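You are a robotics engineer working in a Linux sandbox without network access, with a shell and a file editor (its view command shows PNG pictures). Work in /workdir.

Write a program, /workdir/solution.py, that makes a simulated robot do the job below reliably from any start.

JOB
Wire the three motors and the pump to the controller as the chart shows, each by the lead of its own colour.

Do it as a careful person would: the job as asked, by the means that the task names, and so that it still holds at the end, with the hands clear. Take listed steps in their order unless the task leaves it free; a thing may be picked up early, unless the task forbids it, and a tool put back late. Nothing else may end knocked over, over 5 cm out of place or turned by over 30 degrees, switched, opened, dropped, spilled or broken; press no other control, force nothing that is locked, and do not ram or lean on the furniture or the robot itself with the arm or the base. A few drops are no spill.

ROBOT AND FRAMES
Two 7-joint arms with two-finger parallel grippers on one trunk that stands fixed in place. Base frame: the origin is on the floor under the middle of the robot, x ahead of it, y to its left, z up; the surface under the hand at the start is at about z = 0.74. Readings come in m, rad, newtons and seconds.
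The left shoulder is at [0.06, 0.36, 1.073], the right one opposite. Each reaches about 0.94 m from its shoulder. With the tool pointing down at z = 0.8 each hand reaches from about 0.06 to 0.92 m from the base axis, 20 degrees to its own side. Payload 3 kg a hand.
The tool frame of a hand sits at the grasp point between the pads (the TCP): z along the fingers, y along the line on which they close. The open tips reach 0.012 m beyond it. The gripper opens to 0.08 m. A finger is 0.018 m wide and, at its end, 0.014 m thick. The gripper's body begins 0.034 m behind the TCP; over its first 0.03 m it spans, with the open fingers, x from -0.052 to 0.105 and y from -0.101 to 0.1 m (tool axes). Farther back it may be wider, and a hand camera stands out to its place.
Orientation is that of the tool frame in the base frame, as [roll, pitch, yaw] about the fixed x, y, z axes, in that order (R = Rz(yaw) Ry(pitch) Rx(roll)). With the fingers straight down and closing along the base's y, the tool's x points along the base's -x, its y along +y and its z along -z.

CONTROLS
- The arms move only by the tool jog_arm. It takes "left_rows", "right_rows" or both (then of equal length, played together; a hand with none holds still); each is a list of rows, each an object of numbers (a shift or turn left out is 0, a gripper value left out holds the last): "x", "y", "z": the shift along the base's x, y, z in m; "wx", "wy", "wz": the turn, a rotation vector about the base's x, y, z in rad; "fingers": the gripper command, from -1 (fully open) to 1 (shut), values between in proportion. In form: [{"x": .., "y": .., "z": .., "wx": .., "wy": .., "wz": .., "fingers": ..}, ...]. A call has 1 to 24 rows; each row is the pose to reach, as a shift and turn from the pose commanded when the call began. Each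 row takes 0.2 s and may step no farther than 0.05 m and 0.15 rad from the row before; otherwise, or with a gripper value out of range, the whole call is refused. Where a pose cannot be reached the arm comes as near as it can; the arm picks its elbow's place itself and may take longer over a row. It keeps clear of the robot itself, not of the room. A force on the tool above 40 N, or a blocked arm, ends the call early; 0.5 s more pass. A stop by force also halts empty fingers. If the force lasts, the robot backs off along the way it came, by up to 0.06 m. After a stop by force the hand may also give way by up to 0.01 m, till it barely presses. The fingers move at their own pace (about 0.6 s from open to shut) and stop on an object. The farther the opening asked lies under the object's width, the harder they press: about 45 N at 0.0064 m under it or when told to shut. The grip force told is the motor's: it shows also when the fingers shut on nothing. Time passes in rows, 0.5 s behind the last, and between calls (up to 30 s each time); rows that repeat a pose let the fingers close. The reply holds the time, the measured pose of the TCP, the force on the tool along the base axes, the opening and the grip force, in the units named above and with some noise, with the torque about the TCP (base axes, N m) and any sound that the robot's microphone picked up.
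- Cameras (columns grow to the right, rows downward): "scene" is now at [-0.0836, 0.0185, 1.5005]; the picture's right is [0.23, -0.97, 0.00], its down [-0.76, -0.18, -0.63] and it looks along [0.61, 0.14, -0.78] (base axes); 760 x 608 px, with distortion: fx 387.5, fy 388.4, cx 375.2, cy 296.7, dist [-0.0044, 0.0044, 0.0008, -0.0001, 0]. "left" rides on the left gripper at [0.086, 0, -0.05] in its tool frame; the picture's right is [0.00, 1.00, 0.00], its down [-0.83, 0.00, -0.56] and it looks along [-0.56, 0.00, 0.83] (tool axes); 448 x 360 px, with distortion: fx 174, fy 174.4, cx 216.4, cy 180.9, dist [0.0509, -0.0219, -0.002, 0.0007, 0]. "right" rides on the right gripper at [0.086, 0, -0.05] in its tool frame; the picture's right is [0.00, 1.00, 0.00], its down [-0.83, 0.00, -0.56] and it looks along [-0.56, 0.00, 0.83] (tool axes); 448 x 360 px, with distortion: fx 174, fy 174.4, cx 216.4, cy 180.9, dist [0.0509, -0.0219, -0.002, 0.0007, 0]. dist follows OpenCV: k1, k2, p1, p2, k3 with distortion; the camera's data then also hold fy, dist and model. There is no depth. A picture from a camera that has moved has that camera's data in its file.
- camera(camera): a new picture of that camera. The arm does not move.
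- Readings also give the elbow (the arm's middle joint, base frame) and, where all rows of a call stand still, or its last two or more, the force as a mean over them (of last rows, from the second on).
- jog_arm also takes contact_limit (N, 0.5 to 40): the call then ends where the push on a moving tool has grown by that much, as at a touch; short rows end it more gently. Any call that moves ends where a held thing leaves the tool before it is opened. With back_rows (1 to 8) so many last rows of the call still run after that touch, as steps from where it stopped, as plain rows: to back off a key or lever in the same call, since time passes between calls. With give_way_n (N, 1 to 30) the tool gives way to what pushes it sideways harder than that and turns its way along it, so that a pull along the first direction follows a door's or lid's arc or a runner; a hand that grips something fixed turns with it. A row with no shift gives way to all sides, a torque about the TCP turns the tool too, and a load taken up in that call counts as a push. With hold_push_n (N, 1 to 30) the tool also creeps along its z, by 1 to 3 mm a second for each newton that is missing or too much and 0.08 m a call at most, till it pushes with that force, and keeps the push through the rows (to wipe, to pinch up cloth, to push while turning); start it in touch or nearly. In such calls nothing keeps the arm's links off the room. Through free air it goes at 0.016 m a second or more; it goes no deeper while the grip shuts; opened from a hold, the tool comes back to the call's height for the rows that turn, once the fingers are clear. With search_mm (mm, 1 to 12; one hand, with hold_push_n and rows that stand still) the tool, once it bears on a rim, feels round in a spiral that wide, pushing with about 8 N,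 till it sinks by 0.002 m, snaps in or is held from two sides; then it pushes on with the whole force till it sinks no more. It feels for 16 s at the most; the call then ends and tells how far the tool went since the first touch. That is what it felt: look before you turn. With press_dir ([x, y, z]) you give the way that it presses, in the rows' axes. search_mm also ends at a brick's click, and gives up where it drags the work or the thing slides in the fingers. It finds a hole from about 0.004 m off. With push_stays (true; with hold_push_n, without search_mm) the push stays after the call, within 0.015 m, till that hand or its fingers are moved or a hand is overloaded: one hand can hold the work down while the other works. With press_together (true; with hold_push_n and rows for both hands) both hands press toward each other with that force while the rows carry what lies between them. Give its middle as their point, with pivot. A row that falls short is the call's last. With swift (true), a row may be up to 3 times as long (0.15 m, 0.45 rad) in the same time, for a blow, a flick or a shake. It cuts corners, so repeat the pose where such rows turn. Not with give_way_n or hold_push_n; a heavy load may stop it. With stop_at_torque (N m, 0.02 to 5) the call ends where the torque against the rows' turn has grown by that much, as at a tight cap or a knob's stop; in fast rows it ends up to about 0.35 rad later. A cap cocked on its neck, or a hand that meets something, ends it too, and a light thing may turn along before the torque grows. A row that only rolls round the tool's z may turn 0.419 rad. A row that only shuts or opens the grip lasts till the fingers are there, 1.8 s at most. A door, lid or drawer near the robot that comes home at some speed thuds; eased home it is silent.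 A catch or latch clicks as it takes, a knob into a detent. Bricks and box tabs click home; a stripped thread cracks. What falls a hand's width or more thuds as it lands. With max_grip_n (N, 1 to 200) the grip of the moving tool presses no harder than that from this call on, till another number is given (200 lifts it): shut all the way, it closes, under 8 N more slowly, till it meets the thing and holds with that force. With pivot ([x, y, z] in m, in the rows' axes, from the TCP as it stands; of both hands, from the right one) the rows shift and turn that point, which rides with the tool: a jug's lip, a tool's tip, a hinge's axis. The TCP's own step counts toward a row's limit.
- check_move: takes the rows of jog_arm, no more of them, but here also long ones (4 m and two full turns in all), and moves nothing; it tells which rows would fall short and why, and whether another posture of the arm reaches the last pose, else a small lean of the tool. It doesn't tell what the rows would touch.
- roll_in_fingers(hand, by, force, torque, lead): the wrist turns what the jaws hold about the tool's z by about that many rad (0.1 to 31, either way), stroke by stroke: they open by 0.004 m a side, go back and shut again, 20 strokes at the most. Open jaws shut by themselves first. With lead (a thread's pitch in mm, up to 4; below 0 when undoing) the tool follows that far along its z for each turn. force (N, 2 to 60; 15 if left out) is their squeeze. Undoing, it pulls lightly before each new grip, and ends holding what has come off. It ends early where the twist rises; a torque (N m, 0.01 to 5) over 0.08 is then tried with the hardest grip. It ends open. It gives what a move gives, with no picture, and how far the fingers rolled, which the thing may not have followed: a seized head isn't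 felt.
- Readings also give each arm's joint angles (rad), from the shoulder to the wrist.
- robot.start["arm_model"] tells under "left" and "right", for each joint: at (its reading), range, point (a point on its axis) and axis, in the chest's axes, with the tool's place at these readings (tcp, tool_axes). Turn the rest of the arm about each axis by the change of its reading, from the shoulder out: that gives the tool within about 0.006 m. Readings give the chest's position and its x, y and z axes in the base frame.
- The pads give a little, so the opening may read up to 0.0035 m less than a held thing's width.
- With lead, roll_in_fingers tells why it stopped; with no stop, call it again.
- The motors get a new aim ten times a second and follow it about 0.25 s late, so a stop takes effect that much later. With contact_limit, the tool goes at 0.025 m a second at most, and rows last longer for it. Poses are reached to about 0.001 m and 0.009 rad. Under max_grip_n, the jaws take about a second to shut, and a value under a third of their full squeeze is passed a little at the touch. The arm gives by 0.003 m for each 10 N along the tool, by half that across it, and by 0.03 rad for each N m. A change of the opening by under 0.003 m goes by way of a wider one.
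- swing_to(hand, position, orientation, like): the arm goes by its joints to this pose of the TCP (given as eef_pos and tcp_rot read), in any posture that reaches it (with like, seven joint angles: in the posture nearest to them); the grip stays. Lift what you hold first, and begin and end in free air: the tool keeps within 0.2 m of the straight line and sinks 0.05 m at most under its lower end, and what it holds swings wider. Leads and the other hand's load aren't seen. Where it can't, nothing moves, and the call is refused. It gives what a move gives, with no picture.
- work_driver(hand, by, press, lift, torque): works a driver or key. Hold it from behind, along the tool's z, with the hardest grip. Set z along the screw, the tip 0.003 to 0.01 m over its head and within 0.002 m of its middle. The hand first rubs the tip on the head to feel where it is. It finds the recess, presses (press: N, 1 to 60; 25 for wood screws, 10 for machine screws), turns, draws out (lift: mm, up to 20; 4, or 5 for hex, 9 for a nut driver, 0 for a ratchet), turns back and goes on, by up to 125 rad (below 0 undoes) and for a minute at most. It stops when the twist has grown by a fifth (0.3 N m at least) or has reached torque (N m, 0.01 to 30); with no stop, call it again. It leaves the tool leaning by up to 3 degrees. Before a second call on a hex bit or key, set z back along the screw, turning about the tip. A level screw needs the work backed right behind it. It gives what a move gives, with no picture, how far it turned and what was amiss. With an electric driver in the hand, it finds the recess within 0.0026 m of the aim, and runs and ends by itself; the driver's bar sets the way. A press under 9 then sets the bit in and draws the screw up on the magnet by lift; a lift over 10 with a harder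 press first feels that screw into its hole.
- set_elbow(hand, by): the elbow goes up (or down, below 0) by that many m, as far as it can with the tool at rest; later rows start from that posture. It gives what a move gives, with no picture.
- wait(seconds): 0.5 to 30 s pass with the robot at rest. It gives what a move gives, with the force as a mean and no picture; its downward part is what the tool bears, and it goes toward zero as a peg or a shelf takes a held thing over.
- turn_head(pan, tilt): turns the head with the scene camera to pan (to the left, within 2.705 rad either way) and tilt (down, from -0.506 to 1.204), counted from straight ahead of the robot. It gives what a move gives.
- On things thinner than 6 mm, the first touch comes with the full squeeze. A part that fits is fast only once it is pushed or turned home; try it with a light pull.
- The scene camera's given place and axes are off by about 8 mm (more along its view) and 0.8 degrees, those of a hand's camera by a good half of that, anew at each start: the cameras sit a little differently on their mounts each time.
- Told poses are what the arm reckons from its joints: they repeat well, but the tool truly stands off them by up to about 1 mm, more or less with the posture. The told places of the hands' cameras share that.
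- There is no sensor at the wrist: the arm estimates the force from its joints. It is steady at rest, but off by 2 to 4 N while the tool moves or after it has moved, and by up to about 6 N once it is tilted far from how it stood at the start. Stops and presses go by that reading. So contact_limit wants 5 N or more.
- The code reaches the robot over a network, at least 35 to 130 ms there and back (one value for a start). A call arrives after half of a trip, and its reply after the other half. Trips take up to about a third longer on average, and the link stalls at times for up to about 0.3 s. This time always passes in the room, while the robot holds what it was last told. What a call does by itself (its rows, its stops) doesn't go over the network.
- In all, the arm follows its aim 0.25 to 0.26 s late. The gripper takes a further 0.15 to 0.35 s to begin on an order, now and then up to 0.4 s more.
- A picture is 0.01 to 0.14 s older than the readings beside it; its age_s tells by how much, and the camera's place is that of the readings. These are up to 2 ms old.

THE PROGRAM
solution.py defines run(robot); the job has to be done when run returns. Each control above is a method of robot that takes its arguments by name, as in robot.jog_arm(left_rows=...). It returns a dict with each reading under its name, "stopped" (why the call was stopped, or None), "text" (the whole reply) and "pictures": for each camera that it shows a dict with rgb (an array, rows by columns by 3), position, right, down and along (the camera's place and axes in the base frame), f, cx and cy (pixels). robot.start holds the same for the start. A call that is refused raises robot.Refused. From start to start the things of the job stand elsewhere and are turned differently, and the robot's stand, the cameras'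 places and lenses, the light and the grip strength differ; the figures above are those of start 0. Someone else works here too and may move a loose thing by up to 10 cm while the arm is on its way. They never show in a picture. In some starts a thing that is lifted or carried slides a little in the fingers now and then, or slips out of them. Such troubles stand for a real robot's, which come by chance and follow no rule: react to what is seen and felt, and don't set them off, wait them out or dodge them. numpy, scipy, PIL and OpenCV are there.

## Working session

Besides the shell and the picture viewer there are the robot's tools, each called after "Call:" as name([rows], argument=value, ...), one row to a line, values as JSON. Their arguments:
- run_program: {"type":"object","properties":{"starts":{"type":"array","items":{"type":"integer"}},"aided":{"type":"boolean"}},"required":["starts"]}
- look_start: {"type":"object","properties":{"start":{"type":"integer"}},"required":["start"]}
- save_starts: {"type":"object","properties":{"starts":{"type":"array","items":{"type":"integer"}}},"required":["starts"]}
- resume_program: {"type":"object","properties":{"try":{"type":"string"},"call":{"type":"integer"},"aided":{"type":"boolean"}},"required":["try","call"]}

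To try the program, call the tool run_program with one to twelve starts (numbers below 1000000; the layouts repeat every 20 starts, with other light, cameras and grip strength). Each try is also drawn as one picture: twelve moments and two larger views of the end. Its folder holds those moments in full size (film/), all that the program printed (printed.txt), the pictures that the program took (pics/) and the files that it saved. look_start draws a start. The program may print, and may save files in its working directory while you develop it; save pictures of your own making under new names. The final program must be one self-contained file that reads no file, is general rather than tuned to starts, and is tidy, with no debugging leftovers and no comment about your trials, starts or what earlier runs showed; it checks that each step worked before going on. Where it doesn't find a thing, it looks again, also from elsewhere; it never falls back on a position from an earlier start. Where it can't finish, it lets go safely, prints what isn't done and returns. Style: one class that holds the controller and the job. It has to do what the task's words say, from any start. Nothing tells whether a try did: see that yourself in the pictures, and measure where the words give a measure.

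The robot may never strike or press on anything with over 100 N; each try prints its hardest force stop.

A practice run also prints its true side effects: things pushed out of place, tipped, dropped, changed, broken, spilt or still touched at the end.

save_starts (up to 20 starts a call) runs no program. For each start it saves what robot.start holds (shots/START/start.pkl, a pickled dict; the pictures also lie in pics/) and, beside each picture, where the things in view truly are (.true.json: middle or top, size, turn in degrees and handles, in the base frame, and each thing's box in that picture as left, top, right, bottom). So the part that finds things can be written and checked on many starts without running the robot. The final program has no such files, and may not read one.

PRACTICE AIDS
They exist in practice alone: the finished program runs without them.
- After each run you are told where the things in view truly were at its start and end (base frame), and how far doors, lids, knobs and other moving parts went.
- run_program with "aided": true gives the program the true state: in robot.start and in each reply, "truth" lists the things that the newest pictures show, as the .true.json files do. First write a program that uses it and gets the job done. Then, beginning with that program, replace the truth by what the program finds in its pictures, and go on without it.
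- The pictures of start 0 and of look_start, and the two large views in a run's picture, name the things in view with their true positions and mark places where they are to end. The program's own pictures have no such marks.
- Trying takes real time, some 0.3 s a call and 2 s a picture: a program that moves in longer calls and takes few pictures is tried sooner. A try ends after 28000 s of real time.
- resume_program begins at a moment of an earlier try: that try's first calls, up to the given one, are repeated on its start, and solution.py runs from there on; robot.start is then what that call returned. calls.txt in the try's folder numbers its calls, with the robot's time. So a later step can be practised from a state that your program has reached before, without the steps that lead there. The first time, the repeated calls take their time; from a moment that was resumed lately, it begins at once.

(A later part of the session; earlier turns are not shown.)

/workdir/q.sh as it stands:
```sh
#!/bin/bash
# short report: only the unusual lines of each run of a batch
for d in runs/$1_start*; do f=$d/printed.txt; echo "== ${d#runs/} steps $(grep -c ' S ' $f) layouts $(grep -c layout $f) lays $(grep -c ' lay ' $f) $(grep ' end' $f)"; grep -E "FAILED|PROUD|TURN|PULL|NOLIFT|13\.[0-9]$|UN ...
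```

Call:
run_program(starts=[340,347,348,350,351,354,355,359,360,370,371,375])

```text
start 340: the program ran to its end; ended at 677 s after 374 calls; force stops 0; side effects: none; picture: runs/072_start340/film.png
truly, at the start (base frame, m): red lead middle [0.493, 0.387, 0.743]; red plug middle [0.436, 0.263, 0.747], turned 170.0 degrees; red plug middle [0.464, 0.244, 0.748], turned 154.0 degrees; blue lead middle [0.591, -0.154, 0.742]; blue plug middle [0.543, -0.019, 0.747], turned 11.0 degrees; blue plug middle [0.587, -0.011, 0.747], turned 11.0 degrees; yellow lead middle [0.548, 0.271, 0.743]; yellow plug middle [0.61, 0.141, 0.747], turned -148.0 degrees; yellow plug middle [0.645, 0.168, 0.747], turned -145.0 degrees; green lead middle [0.41, 0.005, 0.741]; green plug middle [0.465, 0.137, 0.747], turned -32.0 degrees; green plug middle [0.503, 0.114, 0.747], turned -32.0 degrees
truly, at the end (base frame, m): red lead middle [0.598, 0.253, 0.759]; red plug middle [0.668, 0.128, 0.785], turned -90.0 degrees; red plug middle [0.668, 0.4, 0.785], turned -89.0 degrees; blue lead middle [0.54, 0.174, 0.759]; blue plug middle [0.668, 0.29, 0.785], turned -90.0 degrees; blue plug middle [0.668, 0.056, 0.786], turned -90.0 degrees; yellow lead middle [0.541, 0.048, 0.755]; yellow plug middle [0.668, -0.07, 0.786], turned -90.0 degrees; yellow plug middle [0.668, 0.164, 0.785], turned -91.0 degrees; green lead middle [0.546, -0.041, 0.758]; green plug middle [0.667, 0.093, 0.785], turned -93.0 degrees; green plug middle [0.668, -0.18, 0.785], turned -91.0 degrees

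start 347: the program ran to its end; ended at 740 s after 392 calls; force stops 0; side effects: none; picture: runs/072_start347/film.png
truly, at the start (base frame, m): red lead middle [0.563, 0.371, 0.744]; red plug middle [0.482, 0.251, 0.747], turned 155.0 degrees; red plug middle [0.522, 0.236, 0.748], turned 150.0 degrees; blue lead middle [0.533, -0.137, 0.742]; blue plug middle [0.564, 0.006, 0.747], turned -34.0 degrees; blue plug middle [0.601, -0.018, 0.747], turned -34.0 degrees; yellow lead middle [0.529, 0.237, 0.742]; yellow plug middle [0.547, 0.095, 0.747], turned -164.0 degrees; yellow plug middle [0.589, 0.107, 0.747], turned -164.0 degrees; green lead middle [0.443, -0.223, 0.742]; green plug middle [0.468, -0.082, 0.747], turned -19.0 degrees; green plug middle [0.509, -0.096, 0.747], turned -19.0 degrees
truly, at the end (base frame, m): red lead middle [0.547, 0.212, 0.759]; red plug middle [0.668, 0.078, 0.785], turned -91.0 degrees; red plug middle [0.668, 0.35, 0.785], turned -89.0 degrees; blue lead middle [0.54, 0.116, 0.759]; blue plug middle [0.668, 0.24, 0.785], turned -90.0 degrees; blue plug middle [0.668, 0.006, 0.785], turned -90.0 degrees; yellow lead middle [0.54, 0.001, 0.758]; yellow plug middle [0.668, -0.12, 0.785], turned -90.0 degrees; yellow plug middle [0.668, 0.114, 0.785], turned -89.0 degrees; green lead middle [0.546, -0.093, 0.759]; green plug middle [0.668, 0.042, 0.785], turned -91.0 degrees; green plug middle [0.667, -0.229, 0.786], turned -92.0 degrees

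start 348: the program ran to its end; ended at 782 s after 442 calls; force stops 0; side effects: none; picture: runs/072_start348/film.png
truly, at the start (base frame, m): red lead middle [0.493, 0.288, 0.743]; red plug middle [0.406, 0.175, 0.747], turned 151.0 degrees; red plug middle [0.445, 0.153, 0.747], turned 151.0 degrees; blue lead middle [0.528, -0.069, 0.742]; blue plug middle [0.557, 0.071, 0.747], turned -20.0 degrees; blue plug middle [0.598, 0.055, 0.747], turned -21.0 degrees; yellow lead middle [0.562, 0.362, 0.743]; yellow plug middle [0.557, 0.22, 0.747], turned -177.0 degrees; yellow plug middle [0.6, 0.223, 0.747], turned -173.0 degrees; green lead middle [0.436, -0.159, 0.742]; green plug middle [0.432, -0.016, 0.747], turned -7.0 degrees; green plug middle [0.476, -0.021, 0.747], turned -7.0 degrees
truly, at the end (base frame, m): red lead middle [0.496, 0.256, 0.769]; red plug middle [0.618, 0.4, 0.785], turned 90.0 degrees; red plug middle [0.618, 0.128, 0.785], turned -90.0 degrees; blue lead middle [0.489, 0.174, 0.758]; blue plug middle [0.617, 0.29, 0.784], turned -90.0 degrees; blue plug middle [0.617, 0.056, 0.783], turned -90.0 degrees; yellow lead middle [0.493, 0.037, 0.762]; yellow plug middle [0.618, -0.07, 0.785], turned -90.0 degrees; yellow plug middle [0.618, 0.164, 0.785], turned 90.0 degrees; green lead middle [0.5, -0.048, 0.758]; green plug middle [0.617, 0.093, 0.785], turned -93.0 degrees; green plug middle [0.618, -0.18, 0.785], turned -91.0 degrees

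start 350: the program ran to its end; ended at 856 s after 464 calls; force stops 0; side effects: none; picture: runs/072_start350/film.png
truly, at the start (base frame, m): red lead middle [0.64, 0.197, 0.743]; red plug middle [0.555, 0.077, 0.747], turned 151.0 degrees; red plug middle [0.597, 0.065, 0.747], turned 155.0 degrees; blue lead middle [0.741, -0.228, 0.742]; blue plug middle [0.684, -0.107, 0.747], turned 32.0 degrees; blue plug middle [0.721, -0.083, 0.747], turned 32.0 degrees; yellow lead middle [0.698, 0.137, 0.743]; yellow plug middle [0.662, 0.0, 0.747], turned 173.0 degrees; yellow plug middle [0.705, -0.007, 0.747], turned 173.0 degrees; green lead middle [0.601, -0.214, 0.742]; green plug middle [0.581, -0.073, 0.747], turned -1.0 degrees; green plug middle [0.625, -0.073, 0.747], turned -1.0 degrees
truly, at the end (base frame, m): red lead middle [0.649, 0.148, 0.765]; red plug middle [0.768, 0.3, 0.785], turned 91.0 degrees; red plug middle [0.768, 0.028, 0.785], turned -90.0 degrees; blue lead middle [0.642, 0.085, 0.759]; blue plug middle [0.768, 0.19, 0.785], turned -90.0 degrees; blue plug middle [0.768, -0.044, 0.786], turned -90.0 degrees; yellow lead middle [0.642, -0.054, 0.756]; yellow plug middle [0.768, -0.17, 0.785], turned -90.0 degrees; yellow plug middle [0.767, 0.064, 0.786], turned -89.0 degrees; green lead middle [0.646, -0.142, 0.758]; green plug middle [0.768, -0.008, 0.785], turned -90.0 degrees; green plug middle [0.768, -0.28, 0.785], turned -91.0 degrees

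start 351: the program ran to its end; ended at 640 s after 369 calls; force stops 0; side effects: none; picture: runs/072_start351/film.png
truly, at the start (base frame, m): red lead middle [0.368, 0.267, 0.742]; red plug middle [0.36, 0.124, 0.747], turned -174.0 degrees; red plug middle [0.404, 0.129, 0.747], turned -174.0 degrees; blue lead middle [0.419, -0.137, 0.742]; blue plug middle [0.457, 0.001, 0.747], turned -24.0 degrees; blue plug middle [0.497, -0.017, 0.747], turned -24.0 degrees; yellow lead middle [0.432, 0.352, 0.742]; yellow plug middle [0.474, 0.215, 0.747], turned -154.0 degrees; yellow plug middle [0.513, 0.234, 0.747], turned -154.0 degrees; green lead middle [0.471, -0.07, 0.747]; green plug middle [0.451, 0.069, 0.747], turned -4.0 degrees; green plug middle [0.495, 0.065, 0.747], turned -4.0 degrees
truly, at the end (base frame, m): red lead middle [0.447, 0.263, 0.759]; red plug middle [0.568, 0.128, 0.785], turned -89.0 degrees; red plug middle [0.568, 0.4, 0.785], turned -89.0 degrees; blue lead middle [0.44, 0.172, 0.761]; blue plug middle [0.568, 0.29, 0.785], turned -89.0 degrees; blue plug middle [0.568, 0.056, 0.785], turned -90.0 degrees; yellow lead middle [0.439, 0.046, 0.76]; yellow plug middle [0.568, -0.07, 0.785], turned -90.0 degrees; yellow plug middle [0.568, 0.164, 0.785], turned -90.0 degrees; green lead middle [0.458, -0.075, 0.775]; green plug middle [0.568, 0.092, 0.785], turned 91.0 degrees; green plug middle [0.568, -0.18, 0.785], turned -90.0 degrees

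start 354: the program ran to its end; ended at 947 s after 518 calls; force stops 0; side effects: none; picture: runs/072_start354/film.png
truly, at the start (base frame, m): red lead middle [0.543, 0.232, 0.742]; red plug middle [0.532, 0.09, 0.747], turned -175.0 degrees; red plug middle [0.576, 0.093, 0.747], turned -175.0 degrees; blue lead middle [0.656, -0.308, 0.742]; blue plug middle [0.645, -0.165, 0.747], turned -4.0 degrees; blue plug middle [0.689, -0.168, 0.747], turned -4.0 degrees; yellow lead middle [0.618, 0.136, 0.742]; yellow plug middle [0.563, 0.002, 0.747], turned 173.0 degrees; yellow plug middle [0.607, -0.003, 0.747], turned 173.0 degrees; green lead middle [0.515, -0.334, 0.742]; green plug middle [0.514, -0.191, 0.747], turned -9.0 degrees; green plug middle [0.558, -0.197, 0.747], turned -9.0 degrees
truly, at the end (base frame, m): red lead middle [0.596, 0.114, 0.76]; red plug middle [0.718, -0.022, 0.785], turned -90.0 degrees; red plug middle [0.718, 0.25, 0.785], turned -89.0 degrees; blue lead middle [0.591, 0.023, 0.758]; blue plug middle [0.718, 0.14, 0.785], turned -90.0 degrees; blue plug middle [0.718, -0.094, 0.785], turned -90.0 degrees; yellow lead middle [0.591, -0.094, 0.757]; yellow plug middle [0.718, -0.22, 0.785], turned -91.0 degrees; yellow plug middle [0.718, 0.014, 0.784], turned -90.0 degrees; green lead middle [0.597, -0.192, 0.756]; green plug middle [0.717, -0.057, 0.784], turned -91.0 degrees; green plug middle [0.718, -0.33, 0.785], turned -91.0 degrees

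start 355: the program ran to its end; ended at 755 s after 400 calls; force stops 0; side effects: none; picture: runs/072_start355/film.png
truly, at the start (base frame, m): red lead middle [0.5, 0.264, 0.743]; red plug middle [0.472, 0.129, 0.747], turned -173.0 degrees; red plug middle [0.519, 0.118, 0.747], turned 178.0 degrees; blue lead middle [0.566, -0.084, 0.742]; blue plug middle [0.596, 0.057, 0.747], turned -15.0 degrees; blue plug middle [0.635, 0.038, 0.747], turned -18.0 degrees; yellow lead middle [0.466, 0.324, 0.744]; yellow plug middle [0.537, 0.205, 0.749], turned -139.0 degrees; yellow plug middle [0.574, 0.223, 0.747], turned -144.0 degrees; green lead middle [0.501, -0.153, 0.743]; green plug middle [0.491, -0.01, 0.747], turned 1.0 degrees; green plug middle [0.513, -0.013, 0.747], turned 2.0 degrees
truly, at the end (base frame, m): red lead middle [0.603, 0.296, 0.764]; red plug middle [0.668, 0.128, 0.785], turned 90.0 degrees; red plug middle [0.668, 0.4, 0.786], turned -90.0 degrees; blue lead middle [0.54, 0.175, 0.759]; blue plug middle [0.667, 0.29, 0.786], turned -90.0 degrees; blue plug middle [0.668, 0.056, 0.786], turned -90.0 degrees; yellow lead middle [0.541, 0.048, 0.757]; yellow plug middle [0.668, -0.07, 0.785], turned -91.0 degrees; yellow plug middle [0.668, 0.164, 0.785], turned -90.0 degrees; green lead middle [0.547, -0.043, 0.758]; green plug middle [0.668, 0.092, 0.785], turned -90.0 degrees; green plug middle [0.668, -0.18, 0.785], turned -91.0 degrees

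start 359: the program ran to its end; ended at 711 s after 393 calls; force stops 0; side effects: none; picture: runs/072_start359/film.png
truly, at the start (base frame, m): red lead middle [0.522, 0.223, 0.742]; red plug middle [0.454, 0.097, 0.747], turned 160.0 degrees; red plug middle [0.496, 0.082, 0.747], turned 160.0 degrees; blue lead middle [0.624, -0.187, 0.742]; blue plug middle [0.57, -0.061, 0.747], turned 27.0 degrees; blue plug middle [0.609, -0.041, 0.747], turned 27.0 degrees; yellow lead middle [0.661, 0.158, 0.769]; yellow plug middle [0.586, 0.044, 0.747], turned 160.0 degrees; yellow plug middle [0.628, 0.029, 0.747], turned 160.0 degrees; green lead middle [0.415, -0.124, 0.742]; green plug middle [0.439, 0.017, 0.747], turned -19.0 degrees; green plug middle [0.481, 0.003, 0.747], turned -19.0 degrees
truly, at the end (base frame, m): red lead middle [0.546, 0.162, 0.761]; red plug middle [0.668, 0.028, 0.786], turned -90.0 degrees; red plug middle [0.668, 0.3, 0.785], turned -89.0 degrees; blue lead middle [0.545, 0.085, 0.756]; blue plug middle [0.668, 0.19, 0.785], turned -90.0 degrees; blue plug middle [0.667, -0.044, 0.784], turned -90.0 degrees; yellow lead middle [0.549, -0.051, 0.756]; yellow plug middle [0.668, -0.17, 0.785], turned -90.0 degrees; yellow plug middle [0.668, 0.064, 0.785], turned 91.0 degrees; green lead middle [0.546, -0.145, 0.762]; green plug middle [0.668, -0.008, 0.786], turned -90.0 degrees; green plug middle [0.668, -0.28, 0.785], turned -90.0 degrees

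start 360: the program ran to its end; ended at 676 s after 381 calls; force stops 0; side effects: none; picture: runs/072_start360/film.png
truly, at the start (base frame, m): red lead middle [0.493, 0.387, 0.743]; red plug middle [0.436, 0.263, 0.747], turned 170.0 degrees; red plug middle [0.464, 0.244, 0.748], turned 154.0 degrees; blue lead middle [0.591, -0.154, 0.742]; blue plug middle [0.543, -0.019, 0.747], turned 11.0 degrees; blue plug middle [0.587, -0.011, 0.747], turned 11.0 degrees; yellow lead middle [0.548, 0.271, 0.743]; yellow plug middle [0.61, 0.141, 0.747], turned -148.0 degrees; yellow plug middle [0.645, 0.168, 0.747], turned -145.0 degrees; green lead middle [0.41, 0.005, 0.741]; green plug middle [0.465, 0.137, 0.747], turned -32.0 degrees; green plug middle [0.503, 0.114, 0.747], turned -32.0 degrees
truly, at the end (base frame, m): red lead middle [0.578, 0.221, 0.773]; red plug middle [0.668, 0.127, 0.785], turned -89.0 degrees; red plug middle [0.668, 0.4, 0.785], turned -89.0 degrees; blue lead middle [0.54, 0.177, 0.759]; blue plug middle [0.668, 0.29, 0.785], turned -90.0 degrees; blue plug middle [0.668, 0.056, 0.786], turned -90.0 degrees; yellow lead middle [0.554, 0.082, 0.756]; yellow plug middle [0.668, -0.07, 0.785], turned -90.0 degrees; yellow plug middle [0.668, 0.164, 0.785], turned -90.0 degrees; green lead middle [0.547, -0.045, 0.754]; green plug middle [0.667, 0.093, 0.784], turned -93.0 degrees; green plug middle [0.668, -0.18, 0.785], turned -90.0 degrees

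start 370: the program ran to its end; ended at 729 s after 409 calls; force stops 0; side effects: none; picture: runs/072_start370/film.png
truly, at the start (base frame, m): red lead middle [0.64, 0.197, 0.743]; red plug middle [0.555, 0.077, 0.747], turned 151.0 degrees; red plug middle [0.597, 0.065, 0.747], turned 155.0 degrees; blue lead middle [0.741, -0.228, 0.742]; blue plug middle [0.684, -0.107, 0.747], turned 32.0 degrees; blue plug middle [0.721, -0.083, 0.747], turned 32.0 degrees; yellow lead middle [0.698, 0.137, 0.743]; yellow plug middle [0.662, 0.0, 0.747], turned 173.0 degrees; yellow plug middle [0.705, -0.007, 0.747], turned 173.0 degrees; green lead middle [0.601, -0.214, 0.742]; green plug middle [0.581, -0.073, 0.747], turned -1.0 degrees; green plug middle [0.625, -0.073, 0.747], turned -1.0 degrees
truly, at the end (base frame, m): red lead middle [0.648, 0.151, 0.765]; red plug middle [0.768, 0.3, 0.785], turned 90.0 degrees; red plug middle [0.768, 0.028, 0.785], turned -90.0 degrees; blue lead middle [0.643, 0.087, 0.759]; blue plug middle [0.768, 0.19, 0.785], turned -90.0 degrees; blue plug middle [0.768, -0.044, 0.786], turned -90.0 degrees; yellow lead middle [0.641, -0.051, 0.757]; yellow plug middle [0.768, -0.17, 0.786], turned -90.0 degrees; yellow plug middle [0.768, 0.064, 0.785], turned -91.0 degrees; green lead middle [0.647, -0.141, 0.758]; green plug middle [0.768, -0.007, 0.785], turned -91.0 degrees; green plug middle [0.768, -0.28, 0.785], turned -91.0 degrees

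start 371: the program ran to its end; ended at 741 s after 416 calls; force stops 0; side effects: none; picture: runs/072_start371/film.png
truly, at the start (base frame, m): red lead middle [0.368, 0.267, 0.742]; red plug middle [0.36, 0.124, 0.747], turned -174.0 degrees; red plug middle [0.404, 0.129, 0.747], turned -174.0 degrees; blue lead middle [0.419, -0.137, 0.742]; blue plug middle [0.457, 0.001, 0.747], turned -24.0 degrees; blue plug middle [0.497, -0.017, 0.747], turned -24.0 degrees; yellow lead middle [0.432, 0.352, 0.742]; yellow plug middle [0.474, 0.215, 0.747], turned -154.0 degrees; yellow plug middle [0.513, 0.234, 0.747], turned -154.0 degrees; green lead middle [0.471, -0.07, 0.747]; green plug middle [0.451, 0.069, 0.747], turned -4.0 degrees; green plug middle [0.495, 0.065, 0.747], turned -4.0 degrees
truly, at the end (base frame, m): red lead middle [0.447, 0.263, 0.758]; red plug middle [0.568, 0.128, 0.785], turned -90.0 degrees; red plug middle [0.568, 0.4, 0.785], turned -89.0 degrees; blue lead middle [0.44, 0.169, 0.761]; blue plug middle [0.568, 0.29, 0.785], turned -90.0 degrees; blue plug middle [0.567, 0.056, 0.786], turned -91.0 degrees; yellow lead middle [0.439, 0.048, 0.761]; yellow plug middle [0.568, -0.07, 0.785], turned -90.0 degrees; yellow plug middle [0.568, 0.164, 0.786], turned -90.0 degrees; green lead middle [0.458, -0.074, 0.775]; green plug middle [0.567, 0.092, 0.785], turned 89.0 degrees; green plug middle [0.568, -0.18, 0.785], turned -91.0 degrees

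start 375: the program ran to its end; ended at 744 s after 427 calls; force stops 0; side effects: none; picture: runs/072_start375/film.png
truly, at the start (base frame, m): red lead middle [0.5, 0.264, 0.743]; red plug middle [0.472, 0.129, 0.747], turned -173.0 degrees; red plug middle [0.519, 0.118, 0.747], turned 178.0 degrees; blue lead middle [0.566, -0.084, 0.742]; blue plug middle [0.596, 0.057, 0.747], turned -15.0 degrees; blue plug middle [0.635, 0.038, 0.747], turned -18.0 degrees; yellow lead middle [0.466, 0.324, 0.744]; yellow plug middle [0.537, 0.205, 0.749], turned -139.0 degrees; yellow plug middle [0.574, 0.223, 0.747], turned -144.0 degrees; green lead middle [0.501, -0.153, 0.743]; green plug middle [0.491, -0.01, 0.747], turned 1.0 degrees; green plug middle [0.513, -0.013, 0.747], turned 2.0 degrees; wiring chart middle [0.947, 0.058, 0.873], turned -100.0 degrees
truly, at the end (base frame, m): red lead middle [0.572, 0.284, 0.78]; red plug middle [0.668, 0.128, 0.786], turned 90.0 degrees; red plug middle [0.668, 0.4, 0.785], turned -90.0 degrees; blue lead middle [0.54, 0.177, 0.759]; blue plug middle [0.668, 0.29, 0.785], turned -90.0 degrees; blue plug middle [0.668, 0.056, 0.785], turned -90.0 degrees; yellow lead middle [0.541, 0.048, 0.758]; yellow plug middle [0.668, -0.07, 0.785], turned -90.0 degrees; yellow plug middle [0.668, 0.164, 0.785], turned -90.0 degrees; green lead middle [0.547, -0.043, 0.757]; green plug middle [0.667, 0.093, 0.784], turned -91.0 degrees; green plug middle [0.668, -0.18, 0.785], turned -91.0 degrees
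```

```bash
cd /workdir && cp -r src src_072 && ./q.sh 072 14 | grep -v SWING
```

```text
== 072_start340 steps 10 layouts 2 lays 2 #374 end
#252  grasp r L t0 ti0.18 c0.0 (268,128) 13.4
#274  TURN 17.4 f0.69[-4.9 -0.1 2.4 -3]
== 072_start347 steps 11 layouts 3 lays 2 #122    ~ None ['SHORT row 3 (row 3: joint 1, 7 at its end (1 is at the shoulder); short by 0.007 m and 0.105 rad)'] (187,-38,221)
#123    ~ None ['SHORT row 1 (row 1: joint 1, 7 at its end (1 is at the shoulder); short by 0.019 m and 0.07 rad)'] (187,-39,220)
#392 end
#122    ~ None ['SHORT row 3 (row 3: joint 1, 7 at its end (1 is at the shoulder); short by 0.007 m and 0.105 rad)'] (187,-38,221)
#123    ~ None ['SHORT row 1 (row 1: joint 1, 7 at its end (1 is at the shoulder); short by 0.019 m and 0.07 rad)'] (187,-39,220)
#157   UNSOUND f0.63[10.6 0.4 -2.0 -0] (176,-159,72)
#213    ~ touch  (132,43,27)
#217  grasp y R t180 ti-0.30 c0.8 (133,43) FAILED -1.0
#387    ~ it sank and bears again, or is held from two sides; the comm  (15,-180,53)
== 072_start348 steps 11 layouts 3 lays 2 #442 end
#220 S b(71,-41)70 b(30,-56)68 y(159,-63)-14 MISSING
#227  grasp y R t0 ti0.05 fl5 c1.6 (162,-63) 13.4
#247  TURN 17.2 f0.49[-4.1 -0.5 2.3 2]
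#279 S b(71,-41)68 b(30,-56)68 MISSING
#279  PULL red
#279  PULL False (150,-90)
#279  UNPLUG red
#286    ~ None ['heard: pop'] (33,290,54)
== 072_start350 steps 12 layouts 3 lays 2 #464 end
#151    ~ touch  (116,-4,23)
#154  grasp y R t0 s0.30 ti0.30 op24 c3.8 (116,-5) FAILED -1.0
#233 S b(57,-93)124 b(94,-117)126 y(146,-54)54 MISSING
#290 S b(94,-117)124 b(57,-93)120 MISSING
#290  PULL red
#290  PULL False (150,-90)
#290  UNPLUG red
#294    ~ None ['heard: pop'] (33,290,55)
== 072_start351 steps 10 layouts 2 lays 2 #369 end
== 072_start354 steps 15 layouts 3 lays 6 #119    ~ None ['SHORT row 4 (row 4: joint 1 at its end (1 is at the shoulder); short by 0.011 m and 0.0 rad)'] (164,47,83)
#207    ~ None ['SHORT row 9 (row 9: joint 1 at its end (1 is at the shoulder); short by 0.011 m and 0.0 rad)'] (189,-26,546)
#242    ~ None ['SHORT row 5 (row 5: joint 1 at its end (1 is at the shoulder); short by 0.003 m and 0.0 rad)'] (34,52,80)
#248    ~ None ['SHORT row 6 (row 6: joint 1, 2 at its end (1 is at the shoulder); short by 0.013 m and 0.0 rad)'] (34,53,79)
#278    ~ None ['SHORT row 1 (row 1: joint 1, 2 at its end (1 is at the shoulder); short by 0.003 m and 0.0 rad)'] (34,54,55)
#279    ~ None ['SHORT row 1, 2, 3, 4, 5, 6, 7, 8, 9 (row 1: joint 1, 2 at its end (1 is at the shoulder); short by 0.0 m and 0.0 rad'] (33,54,55)
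#286    ~ None ['SHORT row 3 (row 3: joint 1, 2 at its end (1 is at the shoulder); short by 0.004 m and 0.0 rad)'] (32,52,56)
#287    ~ None ['SHORT row 1, 2, 3, 4, 5, 6, 7, 8, 9 (row 1: joint 1, 2 at its end (1 is at the shoulder); short by 0.0 m and 0.0 rad'] (32,51,55)
#334    ~ it sank and bears again, or is held from two sides; the comm ['SHORT row 9 (row 9: joint 1, 2 at its end (1 is at the shoulder); short by 0.0 m and 0.0 rad)', 'heard: snap'] (18,54,52)
#518 end
#119    ~ None ['SHORT row 4 (row 4: joint 1 at its end (1 is at the shoulder); short by 0.011 m and 0.0 rad)'] (164,47,83)
#123  grasp y R t180 ti-0.30 c0.8 (166,48) FAILED -1.0
#147    ~ the held thing left the tool; the commanded pose is now the  ['heard: thud'] (169,39,179)
#207    ~ None ['SHORT row 9 (row 9: joint 1 at its end (1 is at the shoulder); short by 0.011 m and 0.0 rad)'] (189,-26,546)
#242    ~ None ['SHORT row 5 (row 5: joint 1 at its end (1 is at the shoulder); short by 0.003 m and 0.0 rad)'] (34,52,80)
#243   push FAILED [-35.6 -2.4 25.1] f0.75[-1.4 0.3 -0.8 -5] q -1.7 -1.6
#248    ~ None ['SHORT row 6 (row 6: joint 1, 2 at its end (1 is at the shoulder); short by 0.013 m and 0.0 rad)'] (34,53,79)
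#249   push FAILED [-35.5 -0.9 24.7] f0.61[-1.1 0.3 -0.8 -4] q -1.6 -1.7
#278    ~ None ['SHORT row 1 (row 1: joint 1, 2 at its end (1 is at the shoulder); short by 0.003 m and 0.0 rad)'] (34,54,55)
#279    ~ None ['SHORT row 1, 2, 3, 4, 5, 6, 7, 8, 9 (row 1: joint 1, 2 at its end (1 is at the shoulder); short by 0.0 m and 0.0 rad'] (33,54,55)
#280   push FAILED [-32.4 -0.5 0.1] f0.58[0.4 0.2 -0.7 -3] q -1.7 -1.7
#286    ~ None ['SHORT row 3 (row 3: joint 1, 2 at its end (1 is at the shoulder); short by 0.004 m and 0.0 rad)'] (32,52,56)
#287    ~ None ['SHORT row 1, 2, 3, 4, 5, 6, 7, 8, 9 (row 1: joint 1, 2 at its end (1 is at the shoulder); short by 0.0 m and 0.0 rad'] (32,51,55)
== 072_start355 steps 11 layouts 2 lays 3 #400 end
#139   push FAILED [-19.4 3.8 10.7] f0.57[0.6 0.0 -4.3 18] q -0.2 -0.6
#217    ~ touch  (173,12,26)
#384    ~ it sank and bears again, or is held from two sides; the comm  (13,-18,55)
#394    ~ it sank and bears again, or is held from two sides; the comm  (16,54,53)
== 072_start359 steps 12 layouts 2 lays 4 #393 end
#116  grasp y R t0 ti0.18 op24 c0.8 (140,101) 13.5
#134  TURN 17.5 f0.60[-5.0 0.1 1.7 1]
#219   UNSOUND f0.41[8.4 0.7 5.3 4] (169,-122,71)
== 072_start360 steps 12 layouts 3 lays 3 #381 end
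#185    ~ None ['heard: thud'] (189,54,226)
#187    ~ the held thing left the tool; the commanded pose is now the   (189,54,226)
#235  NOLIFT 2
#257  PULL yellow
#270  PULL True (141,122)
== 072_start370 steps 10 layouts 3 lays 1 #409 end
#232 S b(57,-94)118 b(94,-117)124 MISSING
#232  PULL red
#232  PULL False (150,-90)
#232  UNPLUG red
#237    ~ None ['heard: pop'] (32,290,53)
== 072_start371 steps 11 layouts 2 lays 2 #416 end
#199    ~ touch  (126,-114,18)
#286    ~ None ['heard: pop'] (189,-26,227)
#333  grasp b L t0 ti0.18 c0.0 (17,179) FAILED 0.0
== 072_start375 steps 13 layouts 2 lays 5 #427 end
#175   UNSOUND f0.68[-1.6 -0.1 2.5 -1] (115,105,87)
#239  AIM no grasp r(210,26)-138
#316  PULL blue
#316  PULL False (110,170)
```

```bash
cd /workdir && sed -n 1,360p src/c_job.py
```

```text
    def open_sockets(self, colour=None):
        return [socket for socket in self.sockets if not socket.filled and colour in (None, socket.colour)]

    def mate(self, socket):
        """The socket at the other end of the same lead."""
        return next(other for other in self.sockets if other.colour == socket.colour and other is not socket)

    def home(self, hand, socket):
        """The plug as it sits in a socket, by the measure of one hand."""
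        return Record(colour=socket.colour, centre=socket.places[hand] - BODY[1, 0] * self.inward,
                      axes=self.stand.axes, yaw=yaw_of(self.inward))

    # ------------------------------------------------------------ finding plugs

    def socket_groups(self):
        """The sockets that one picture shows, each group with the hand to take it and its place along the stand."""
        nearer = "left" if self.stand.centre[1] > 0 else "right"
        groups = ((self.sockets[:2], "right"), (self.sockets[2:6], nearer), (self.sockets[6:], "left"))
        return [(group, hand, np.mean([in_frame(self.stand, socket.centre)[1] for socket in group]))
                for group, hand in groups]

    def inspect_sockets(self):
        """See which of the plugs that were pushed home sit there."""
        for group, hand, middle in self.socket_groups():
            doubtful = [socket for socket in group if socket.pushed]
            for aside in (0, 0.04, -0.04):
                if doubtful:
                    self.use(hand)
                    view = self.look_from(hand, self.at_stand(0.05, middle + aside, 0.13, tilt=-0.1))
                    for socket in doubtful:
                        socket.cover = mouth_cover(view, self.home(hand, socket))
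                        socket.filled = socket.cover > COVER_AJAR
                    doubtful = [socket for socket in doubtful if not socket.filled]

    def gauge_plugs(self):
        """See from straight above which of the seated plugs stand proud of their neighbours."""
        for group, hand, middle in self.socket_groups()[::-1]:
            self.use(hand)
            view = self.look_from(hand, self.at_stand(0.095, middle, 0.13, yaw=-np.pi * SIDE[hand]))
            plugs = [fit_seated_plug(view, self.home(hand, socket)) for socket in group]
            for socket, plug in zip(group, plugs):
                socket.proud = any((other.centre - plug.centre) @ self.inward > 0.0015 and other.fit > 0.35
                                   for other in plugs)

    def survey_plugs(self):
        """Look over the bench, from more places and from nearer as long as a loose plug is missing."""
        places = [(0.11, left, 0.18) for left in (0, 0.17, -0.17)]
        places += itertools.product((0.03, 0.15), (0.09, -0.09), [0.115])
        found = []
        for count, place in enumerate(places):
            view = self.look_from(self.active, self.at_stand(*place, tilt=-0.2))
            if count == 0:
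                self.overview, self.crossings = view, find_crossings(view, self.grid)
            found += [plug for plug in find_plugs(view, self.grid)
                      if plug.score > (0.82 if in_frame(self.stand, plug.centre)[0] < -0.03 else 1.05)]
            self.plugs = []
            for plug in sorted(found, key=attrgetter("score"), reverse=True):
                rivals = [apart(plug, other) for other in self.plugs if other.colour == plug.colour]
                if len(rivals) < len(self.open_sockets(plug.colour)) and min(rivals, default=1) > 0.014:
                    self.plugs.append(plug)
            if sum(plug.score > (1.15 if count < 2 else 0.95) for plug in self.plugs) == len(self.open_sockets()):
                break

    def find_again(self, view, plug):
        """Update a plug from a new picture; false if it is no longer about there."""
        for span in (6, 20):
            seen = match_plug(view, plug.colour, plug.centre, span)
            if seen.score > (1.25 if span < 10 else 0.87) and min(self.plugs, key=lambda p: apart(p, seen)) is plug:
                vars(plug).update(vars(match_plug(view, plug.colour, seen.centre, 6)))
                return True
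        return False

    # ------------------------------------------------------------ planning

    def devices(self):
        return [(self.stand, box) for box in DEVICES]

    def obstacles(self, target):
        """All that the hand has to keep off while it takes the target."""
        boxes = self.devices() + [(socket, SEATED) for socket in self.sockets if socket.filled]
        return boxes + [(plug, box) for plug in self.plugs if plug is not target for box in (BODY, NOSE, BOOT)]

    def seat_pose(self, hand, plug, grip, socket):
        """The tool pose that has the plug home in the socket, or None if the arm cannot get there."""
        home, square = self.home(hand, socket), Record(**{**vars(grip), "skew": 0})
        seat, start = grip_pose(hand, home, square), grip_pose(hand, plug, grip)
        if seat is None or abs(seat[3] - start[3] - wrapped(home.yaw - plug.yaw)) > 1:
            return None
        return seat if is_clear(seat, 0.018, self.devices(), 0.001) else None

    def cables_at(self, plug, cables, pose, points, heights):
        """The share of tool points that would come down on a cable at any of the heights."""
        flat = in_world(tool_frame(pose), points) * [1, 1, 0]
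        layers = flat + (self.stand.centre[2] + np.array(heights))[:, None, None] * UP
        return sample(cables, project(plug.view, layers)).mean()

    def entry(self, plug, grasp, cables, obstacles):
        """Where to lower the fingers so that they brush other cables aside, and what that way costs."""
        grip = grasp.grip

        def overhang(pose):
            if in_frame(self.stand, pose[:3])[0] < -0.12:
                return 0.0
            return 40 * self.cables_at(plug, cables, pose, np.vstack([grip.gap, grip.soles]), [0.02, 0.035])

        best, over_plug = grasp.pose, grip.gap[np.abs(grip.gap[:, 1]) < 0.009]
        least = (overhang(best) + 40 * self.cables_at(plug, cables, best, over_plug, [0.014])
                 + 10 * self.cables_at(plug, cables, best, grip.gap, [0.014]))
        for way in (1, -1):
            for distance in np.arange(0.01, 0.055, 0.01):
                pose, cost = shifted(grasp.pose, way * distance * heading(grasp.pose[3])), 0.5 + 60 * distance
                if cost > least or spare_reach(grasp.hand, pose) < 0 or not is_clear(pose, grip.opening, obstacles):
                    break
                cost += overhang(pose) + 90 * self.cables_at(plug, cables, pose, grip.gap, [0.003, 0.014, 0.03])
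                if cost < least:
                    best, least = pose, cost
        return best, least

    def best_grasp(self, plug, grips, obstacles, socket=None, margin=0.002, like=None):
        """The cheapest clear grasp; with a socket, one from which the plug can be pushed into it."""
        cables, best, least = stray_cables(plug), None, np.inf
        misses = [miss for miss in self.misses if miss.colour == plug.colour and apart(miss, plug) < 0.02]
        for grip, hand in itertools.product(grips, socket.places if socket else SIDE):
            if grip.cost >= least:
                break
            pose = grip_pose(hand, plug, grip)
            seat = self.seat_pose(hand, plug, grip, socket) if socket and pose is not None else pose
            if seat is None:
                continue
            cost = grip.cost + 0.1 * (hand != self.active)
            cost += sum(miss.cost for miss in misses if miss.applies(grip))
            cost += 20 * max(0.0, 0.025 - min(spare_reach(hand, pose), spare_reach(hand, seat)))
            cost += 2 * bool(like and (hand != like.hand or abs(pose[3] - like.pose[3]) > 1))
            cost += self.cables_at(plug, cables, pose, grip.soles, [0.003]) * (40 if grip.floor < 0.004 else 3)
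            lowest = in_frame(self.stand, in_world(tool_frame(pose), PALM))[:, 2].min()
            if cost < least and lowest > 0.008 and is_clear(pose, grip.opening, obstacles, margin):
                grasp = Record(hand=hand, grip=grip, pose=pose, seat=seat)
                grasp.entry, risk = self.entry(plug, grasp, cables, obstacles)
                grasp.cost = cost + risk
                if grasp.cost < least:
                    best, least = grasp, grasp.cost
        return best

    def plan_grasp(self, plug, socket=None, like=None):
        """A grasp for wiring the plug to a socket or, without one, just for moving it."""
        grips = SQUARE_GRIPS if socket else CARRYING_GRIPS
        return self.best_grasp(plug, grips, self.obstacles(plug), socket, like=like)

    def clutter(self, spot, length, width):
        """The share of the ground round a spot that is not bare bench."""
        ground = in_world(spot, lattice([[-length, -width, -0.004], [length, width, -0.004]], 0.002))
        return 1 - sample(self.overview.layers["wood"], project(self.overview, ground[None])).mean()

    def free_spot(self, plug, socket, grasp):
        """The tool pose at which the grasp can lay the plug to be wired from there, or None."""
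        obstacles = self.obstacles(plug)
        twins = [other for other in self.plugs if other.colour == plug.colour and other is not plug]
        bend, spots = bend_of(plug), []
        for centre in in_world(self.stand, lattice([[-0.23, -0.27, 0.007], [-0.095, 0.33, 0.007]], 0.015)):
            yaw = plug.yaw + np.clip(wrapped(yaw_of(centre - bend) - plug.yaw), -0.6, 0.6)
            spot = Record(colour=plug.colour, centre=centre, axes=turned(yaw), yaw=yaw, view=self.overview)
            crossed = any(in_frame(twin, centre)[1] * in_frame(twin, plug.centre)[1] < 0 for twin in twins)
            spot.cost = (0.5 * apart(spot, plug) + abs(LEAD_LENGTH / 2 - np.linalg.norm(centre - bend))
                         + self.clutter(spot, 0.024, 0.03) + 0.15 * crossed)
            if all(apart(spot, other) > (0.025 if other is plug else 0.05) for other in self.plugs):
                spots.append(spot)
        for spot in sorted(spots, key=attrgetter("cost")):
            pose = grip_pose(grasp.hand, spot, grasp.grip)
            if (pose is not None and abs(pose[3] - grasp.pose[3]) < 1
                    and is_clear(pose, grasp.grip.opening, obstacles, 0.006)
                    and self.best_grasp(spot, PLAIN_GRIPS, obstacles, socket, margin=0.014)):
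                return pose
        return None

    def landing(self, thing, gap):
        """A clear place on the bench, about abreast of a thing and so far in front of the sockets."""
        aim = np.array([-gap, np.clip(in_frame(self.stand, thing.centre)[1], -0.29, 0.29), 0.007])
        spots = [Record(centre=in_world(self.stand, aim + shift), axes=self.stand.axes, miss=np.linalg.norm(shift))
                 for shift in lattice([[-0.02, -0.08, 0], [0.02, 0.08, 0]], 0.02)]
        return min(spots, key=lambda spot: self.clutter(spot, 0.045, 0.05) + 0.5 * spot.miss).centre

    # ------------------------------------------------------------ handling

    def is_empty(self, hand):
        """Whether the shut fingers have lost their plug."""
        return self.opening(hand) < 0.004

    def holds(self, grasp):
        return grasp.grip.widths[0] < self.opening(grasp.hand) < grasp.grip.widths[1]

    def holds_rolled(self, grasp):
        """Whether a plug is held by its flats or across its edges, as a twisted cable may present it."""
        return 0.0125 < self.opening(grasp.hand) < 0.0235 and not self.holds(grasp)

    def let_go(self, hand, opening):
        self.grip(hand, max(opening, self.opening(hand) + 0.005))
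        self.rise(hand, 0.04)

    def note_miss(self, plug, cost, applies=bool):
        """Make some grips, or all of them, dearer on a plug for as long as it lies there."""
        self.misses.append(Record(colour=plug.colour, centre=plug.centre, applies=applies, cost=cost))

    def close_on(self, plug, grasp, any_roll=False):
        """Lower the open fingers at the entry, go to the grasp and shut them; true if they hold."""
        hand, opening = grasp.hand, grasp.grip.opening
        self.use(hand)
        if self.travel(hand, shifted(grasp.entry, 0.025 * UP), opening=opening):
            sweep = [shifted(pose, max(0.002 - grasp.grip.floor, 0) * UP) for pose in (grasp.entry, grasp.pose)]
            self.move(hand, *sweep, grasp.pose, contact_limit=8)
        if np.linalg.norm(self.tool(hand).centre - grasp.pose[:3]) < 0.003:
            self.grip(hand, 0)
            if self.holds(grasp) or (any_roll and self.holds_rolled(grasp)):
                return True
        self.note_miss(plug, 3, lambda grip: grip.widths == grasp.grip.widths)
        self.let_go(hand, opening)
        return False

    def grip_at(self, socket):
        """The grip for the plug in a socket, which is narrow if another plug sits next to it."""
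        crowded = any(other.pushed and 0 < apart(other, socket) < 0.05 for other in self.sockets)
        return NARROW_GRIP if crowded else PLAIN_GRIPS[0]

    def close_on_seated(self, socket, goal):
        """Grasp the plug in a socket with a hand that can push it into the goal; the grasp, or None."""
        grip = self.grip_at(socket)
        for hand in (self.active, other_hand(self.active)):
            if hand in socket.places and hand in goal.places:
                pose, seat = (grip_pose(hand, self.home(hand, place), grip) for place in (socket, goal))
                grasp = Record(hand=hand, grip=grip, pose=pose, entry=pose, seat=seat)
                if pose is not None and seat is not None and self.close_on(socket, grasp):
                    return grasp
        return None

    def aim(self, plug, socket, grasp):
        """Plan a grasp anew after a close look from above it; None if the plug or the grasp is gone."""
        for _ in range(3):
            self.use(grasp.hand)
            above = grasp.pose[:3] * [1, 1, 0] + 0.025 * heading(grasp.pose[3]) + (BENCH_Z + LOOK_HEIGHT) * UP
            view = self.look_from(grasp.hand, np.r_[above, grasp.pose[3], min(grasp.pose[4], 0) / 2])
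            plug.confirmed = self.find_again(view, plug)
            if not plug.confirmed:
                self.note_miss(plug, 6)
                return None
            grasp, before = self.plan_grasp(plug, socket, like=grasp), grasp
            if not grasp or (grasp.hand == before.hand and abs(grasp.pose[3] - before.pose[3]) < 1):
                break
        return grasp

    def draw_out(self, plug, grasp):
        """Lift a grasped plug in such a way that cables lying on its nose or its tail slide off."""
        nose, hand = heading(plug.yaw), grasp.hand
        brushed = (grasp.pose - grasp.entry)[:3] @ nose
        spine = project(plug.view, in_world(plug, lattice([[-0.045, 0, 0.005], [0.022, 0, 0.005]], 0.002)[None]))
        crossed = sample(stray_cables(plug), spine)[0] > 0.5
        shifts = [0.01 * UP]
        if brushed > 0.005 or crossed[-9:].any():
            shifts += [0.01 * UP - (max(brushed, 0) + 0.02) * nose]
        shifts += [shifts[-1] + 0.045 * UP]
        if brushed < -0.005 or crossed[:20].any():
            shifts += [0.07 * UP + 0.07 * nose]
        tethers = [socket.centre for socket in self.sockets if socket.filled and socket.colour == plug.colour]
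        way = [pose for pose in (shifted(grasp.pose, shift) for shift in shifts)
               if spare_reach(hand, pose) > 0 and is_clear(pose, self.opening(hand), self.obstacles(plug))
               and all(np.linalg.norm(pose[:3] - tether) < LEAD_LENGTH - 0.07 for tether in tethers)]
        if way:
            self.glide(hand, *way, speed=0.06)
        self.crossings = [crossing for crossing in self.crossings if crossing.upper != plug.colour
                          or box_distance(TAIL, in_frame(plug, crossing.centre)) > 0.02]

    def lay_down(self, grasp, pose, height, socket):
        """Lay the held plug on the bench at a tool pose, for a socket; a hand that has lost it only draws back."""
        hand = grasp.hand
        if not self.is_empty(hand):
            self.travel(hand, shifted(pose, 0.015 * UP), height, speed=0.1)
        if not self.is_empty(hand):
            self.move(hand, pose, contact_limit=6)
            socket.laid, self.mate(socket).laid = self.tool(hand), None
        self.let_go(hand, grasp.grip.opening)

    def set_aside(self, plug, socket, grasp):
        """Move a grasped plug to where it can be grasped for wiring."""
        spot = self.free_spot(plug, socket, grasp)
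        self.lay_down(grasp, grasp.pose if spot is None else spot, 0.05, socket)

    def lay_out(self, grasp, socket):
        """Lift the whole lead by the held plug and lay it down with its free end in the open.

        While it hangs, it is carried away from any half-wired lead that it may be hooked through.
        """
        hand, landing = grasp.hand, self.landing(self.mate(socket), 0.17)
        turn = 1.7 * np.sign(in_frame(self.mate(socket), socket.centre)[1])
        away, top = heading(yaw_of(self.inward) + turn), LEAD_LENGTH + 0.05
        tilts = np.linspace(grasp.seat[4], -0.4 * np.sign(grasp.seat[4]), 12)

        def over(distance, height):
            point = landing + distance * away + height * UP
            poses = [np.r_[point, grasp.seat[3] + turn, tilt] for tilt in tilts]
            return within_reach(hand, max(poses, key=lambda pose: min(spare_reach(hand, pose), 0.005)))

        detours = [over(0.35 * np.sign((landing - anchor.centre) @ away), top)
                   for anchor in self.anchors(socket.colour)]
        self.lifts_left[socket.colour] -= 1
        self.overlaps = {pair for pair in self.overlaps if socket.colour not in pair}
        if not (self.glide(hand, shifted(self.pose[hand], 0.1 * UP), over(0, 0.22), speed=0.12)
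                and self.move(hand, over(0, top), contact_limit=6)
                and all(self.move(hand, detour, contact_limit=6) and self.move(hand, over(0, top), speed=0.1)
                        for detour in detours)):
            if not self.is_empty(hand):
                self.lifts_left[socket.colour] = 0
                self.glide(hand, over(0, 0.12), speed=0.1)
            return
        arc = [over(0.48 * np.sin(angle), 0.48 * np.cos(angle)) for angle in (0.1, 0.4, 0.7, 1.05)]
        if not self.move(hand, *arc, speed=0.1) and not self.reply["stopped"]:
            self.untwist(hand, arc[-1])
        self.glide(hand, over(0.3, 0.1), speed=0.1)

    def is_entangled(self, hand, view):
        """Whether a hand's new picture shows a cable across one of its fingers."""
        fingers = in_world(self.tool(hand), both_fingers(FINGER_MIDLINE, self.opening(hand)))
        return sample(view.layers["lead"], project(view, fingers[None])).mean() > 0.045

    def held_plug(self, grasp, guess):
        """The held plug as the hand's camera sees it; it and the guess are in the tool frame."""
        view, tool = self.look(grasp.hand), self.tool(grasp.hand)
        rolls, play = ((np.pi / 2, 0.6, -0.6), 0.2) if self.holds_rolled(grasp) else ((0,), 0.01)
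        freedom, best = [0.006, 0.003, 0.006, play, 0.3, 0.02], None
        for shift, pitch, roll in itertools.product((0, 0.003, -0.003), (0, 0.25, -0.25), rolls):
            start = nudged(carried(guess, ORIGIN, tool), np.array([shift, 0, shift, 0, pitch, 0]))
            fitted = fit_plug(view, fit_plug(view, start, freedom, roll), freedom, roll)
            if best is None or fitted.fit > best.fit + 0.05:
                best = fitted
            if best.fit > 0.65:
                break
        body = silhouette(view, best, corners(BODY), 0) > 0
        best.snagged = ((view.layers["lead"] - view.layers[best.colour])[body].sum() > 0.04 * body.sum()
                        or self.is_entangled(grasp.hand, view))
        # The pads hide a little of the plug's width, which makes it seem farther off than it is.
        best.centre = best.centre + 0.018 * (view.centre - best.centre)
        return carried(best, tool, ORIGIN)

    def true_seat(self, grasp, socket):
        """The seating pose for the plug as it is seen to lie in the fingers; None if it lies badly."""
        home = self.home(grasp.hand, socket)
        meant = carried(home, tool_frame(grasp.seat), ORIGIN)
        seen = self.held_plug(grasp, meant)
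        self.held_pitch = 0.0
        if seen.snagged or seen.fit < 0.45:
            return None
        offset, self.held_pitch = in_frame(meant, seen.centre), pitch_between(meant, seen)
        if not -0.2 < abs(grasp.grip.tilt) + self.held_pitch < 0.7 or np.linalg.norm(offset) > 0.009:
            return None
        plug = nudged(meant, np.r_[offset, 0, self.held_pitch, 0])
        for short, slant in itertools.product((0, 0.004), (0, 0.05, -0.05, 0.1, -0.1)):
            tool = carried(ORIGIN, plug, nudged(home, np.array([0, 0, NOSE[1, 0] * slant, 0, slant, 0])))
            seat = np.r_[tool.centre, grasp.seat[3], np.arcsin(-tool.axes[2, 0])]
            if is_clear(shifted(seat, -short * self.inward), 0.018, self.devices(), 0.0005):
                return seat
        return None
```

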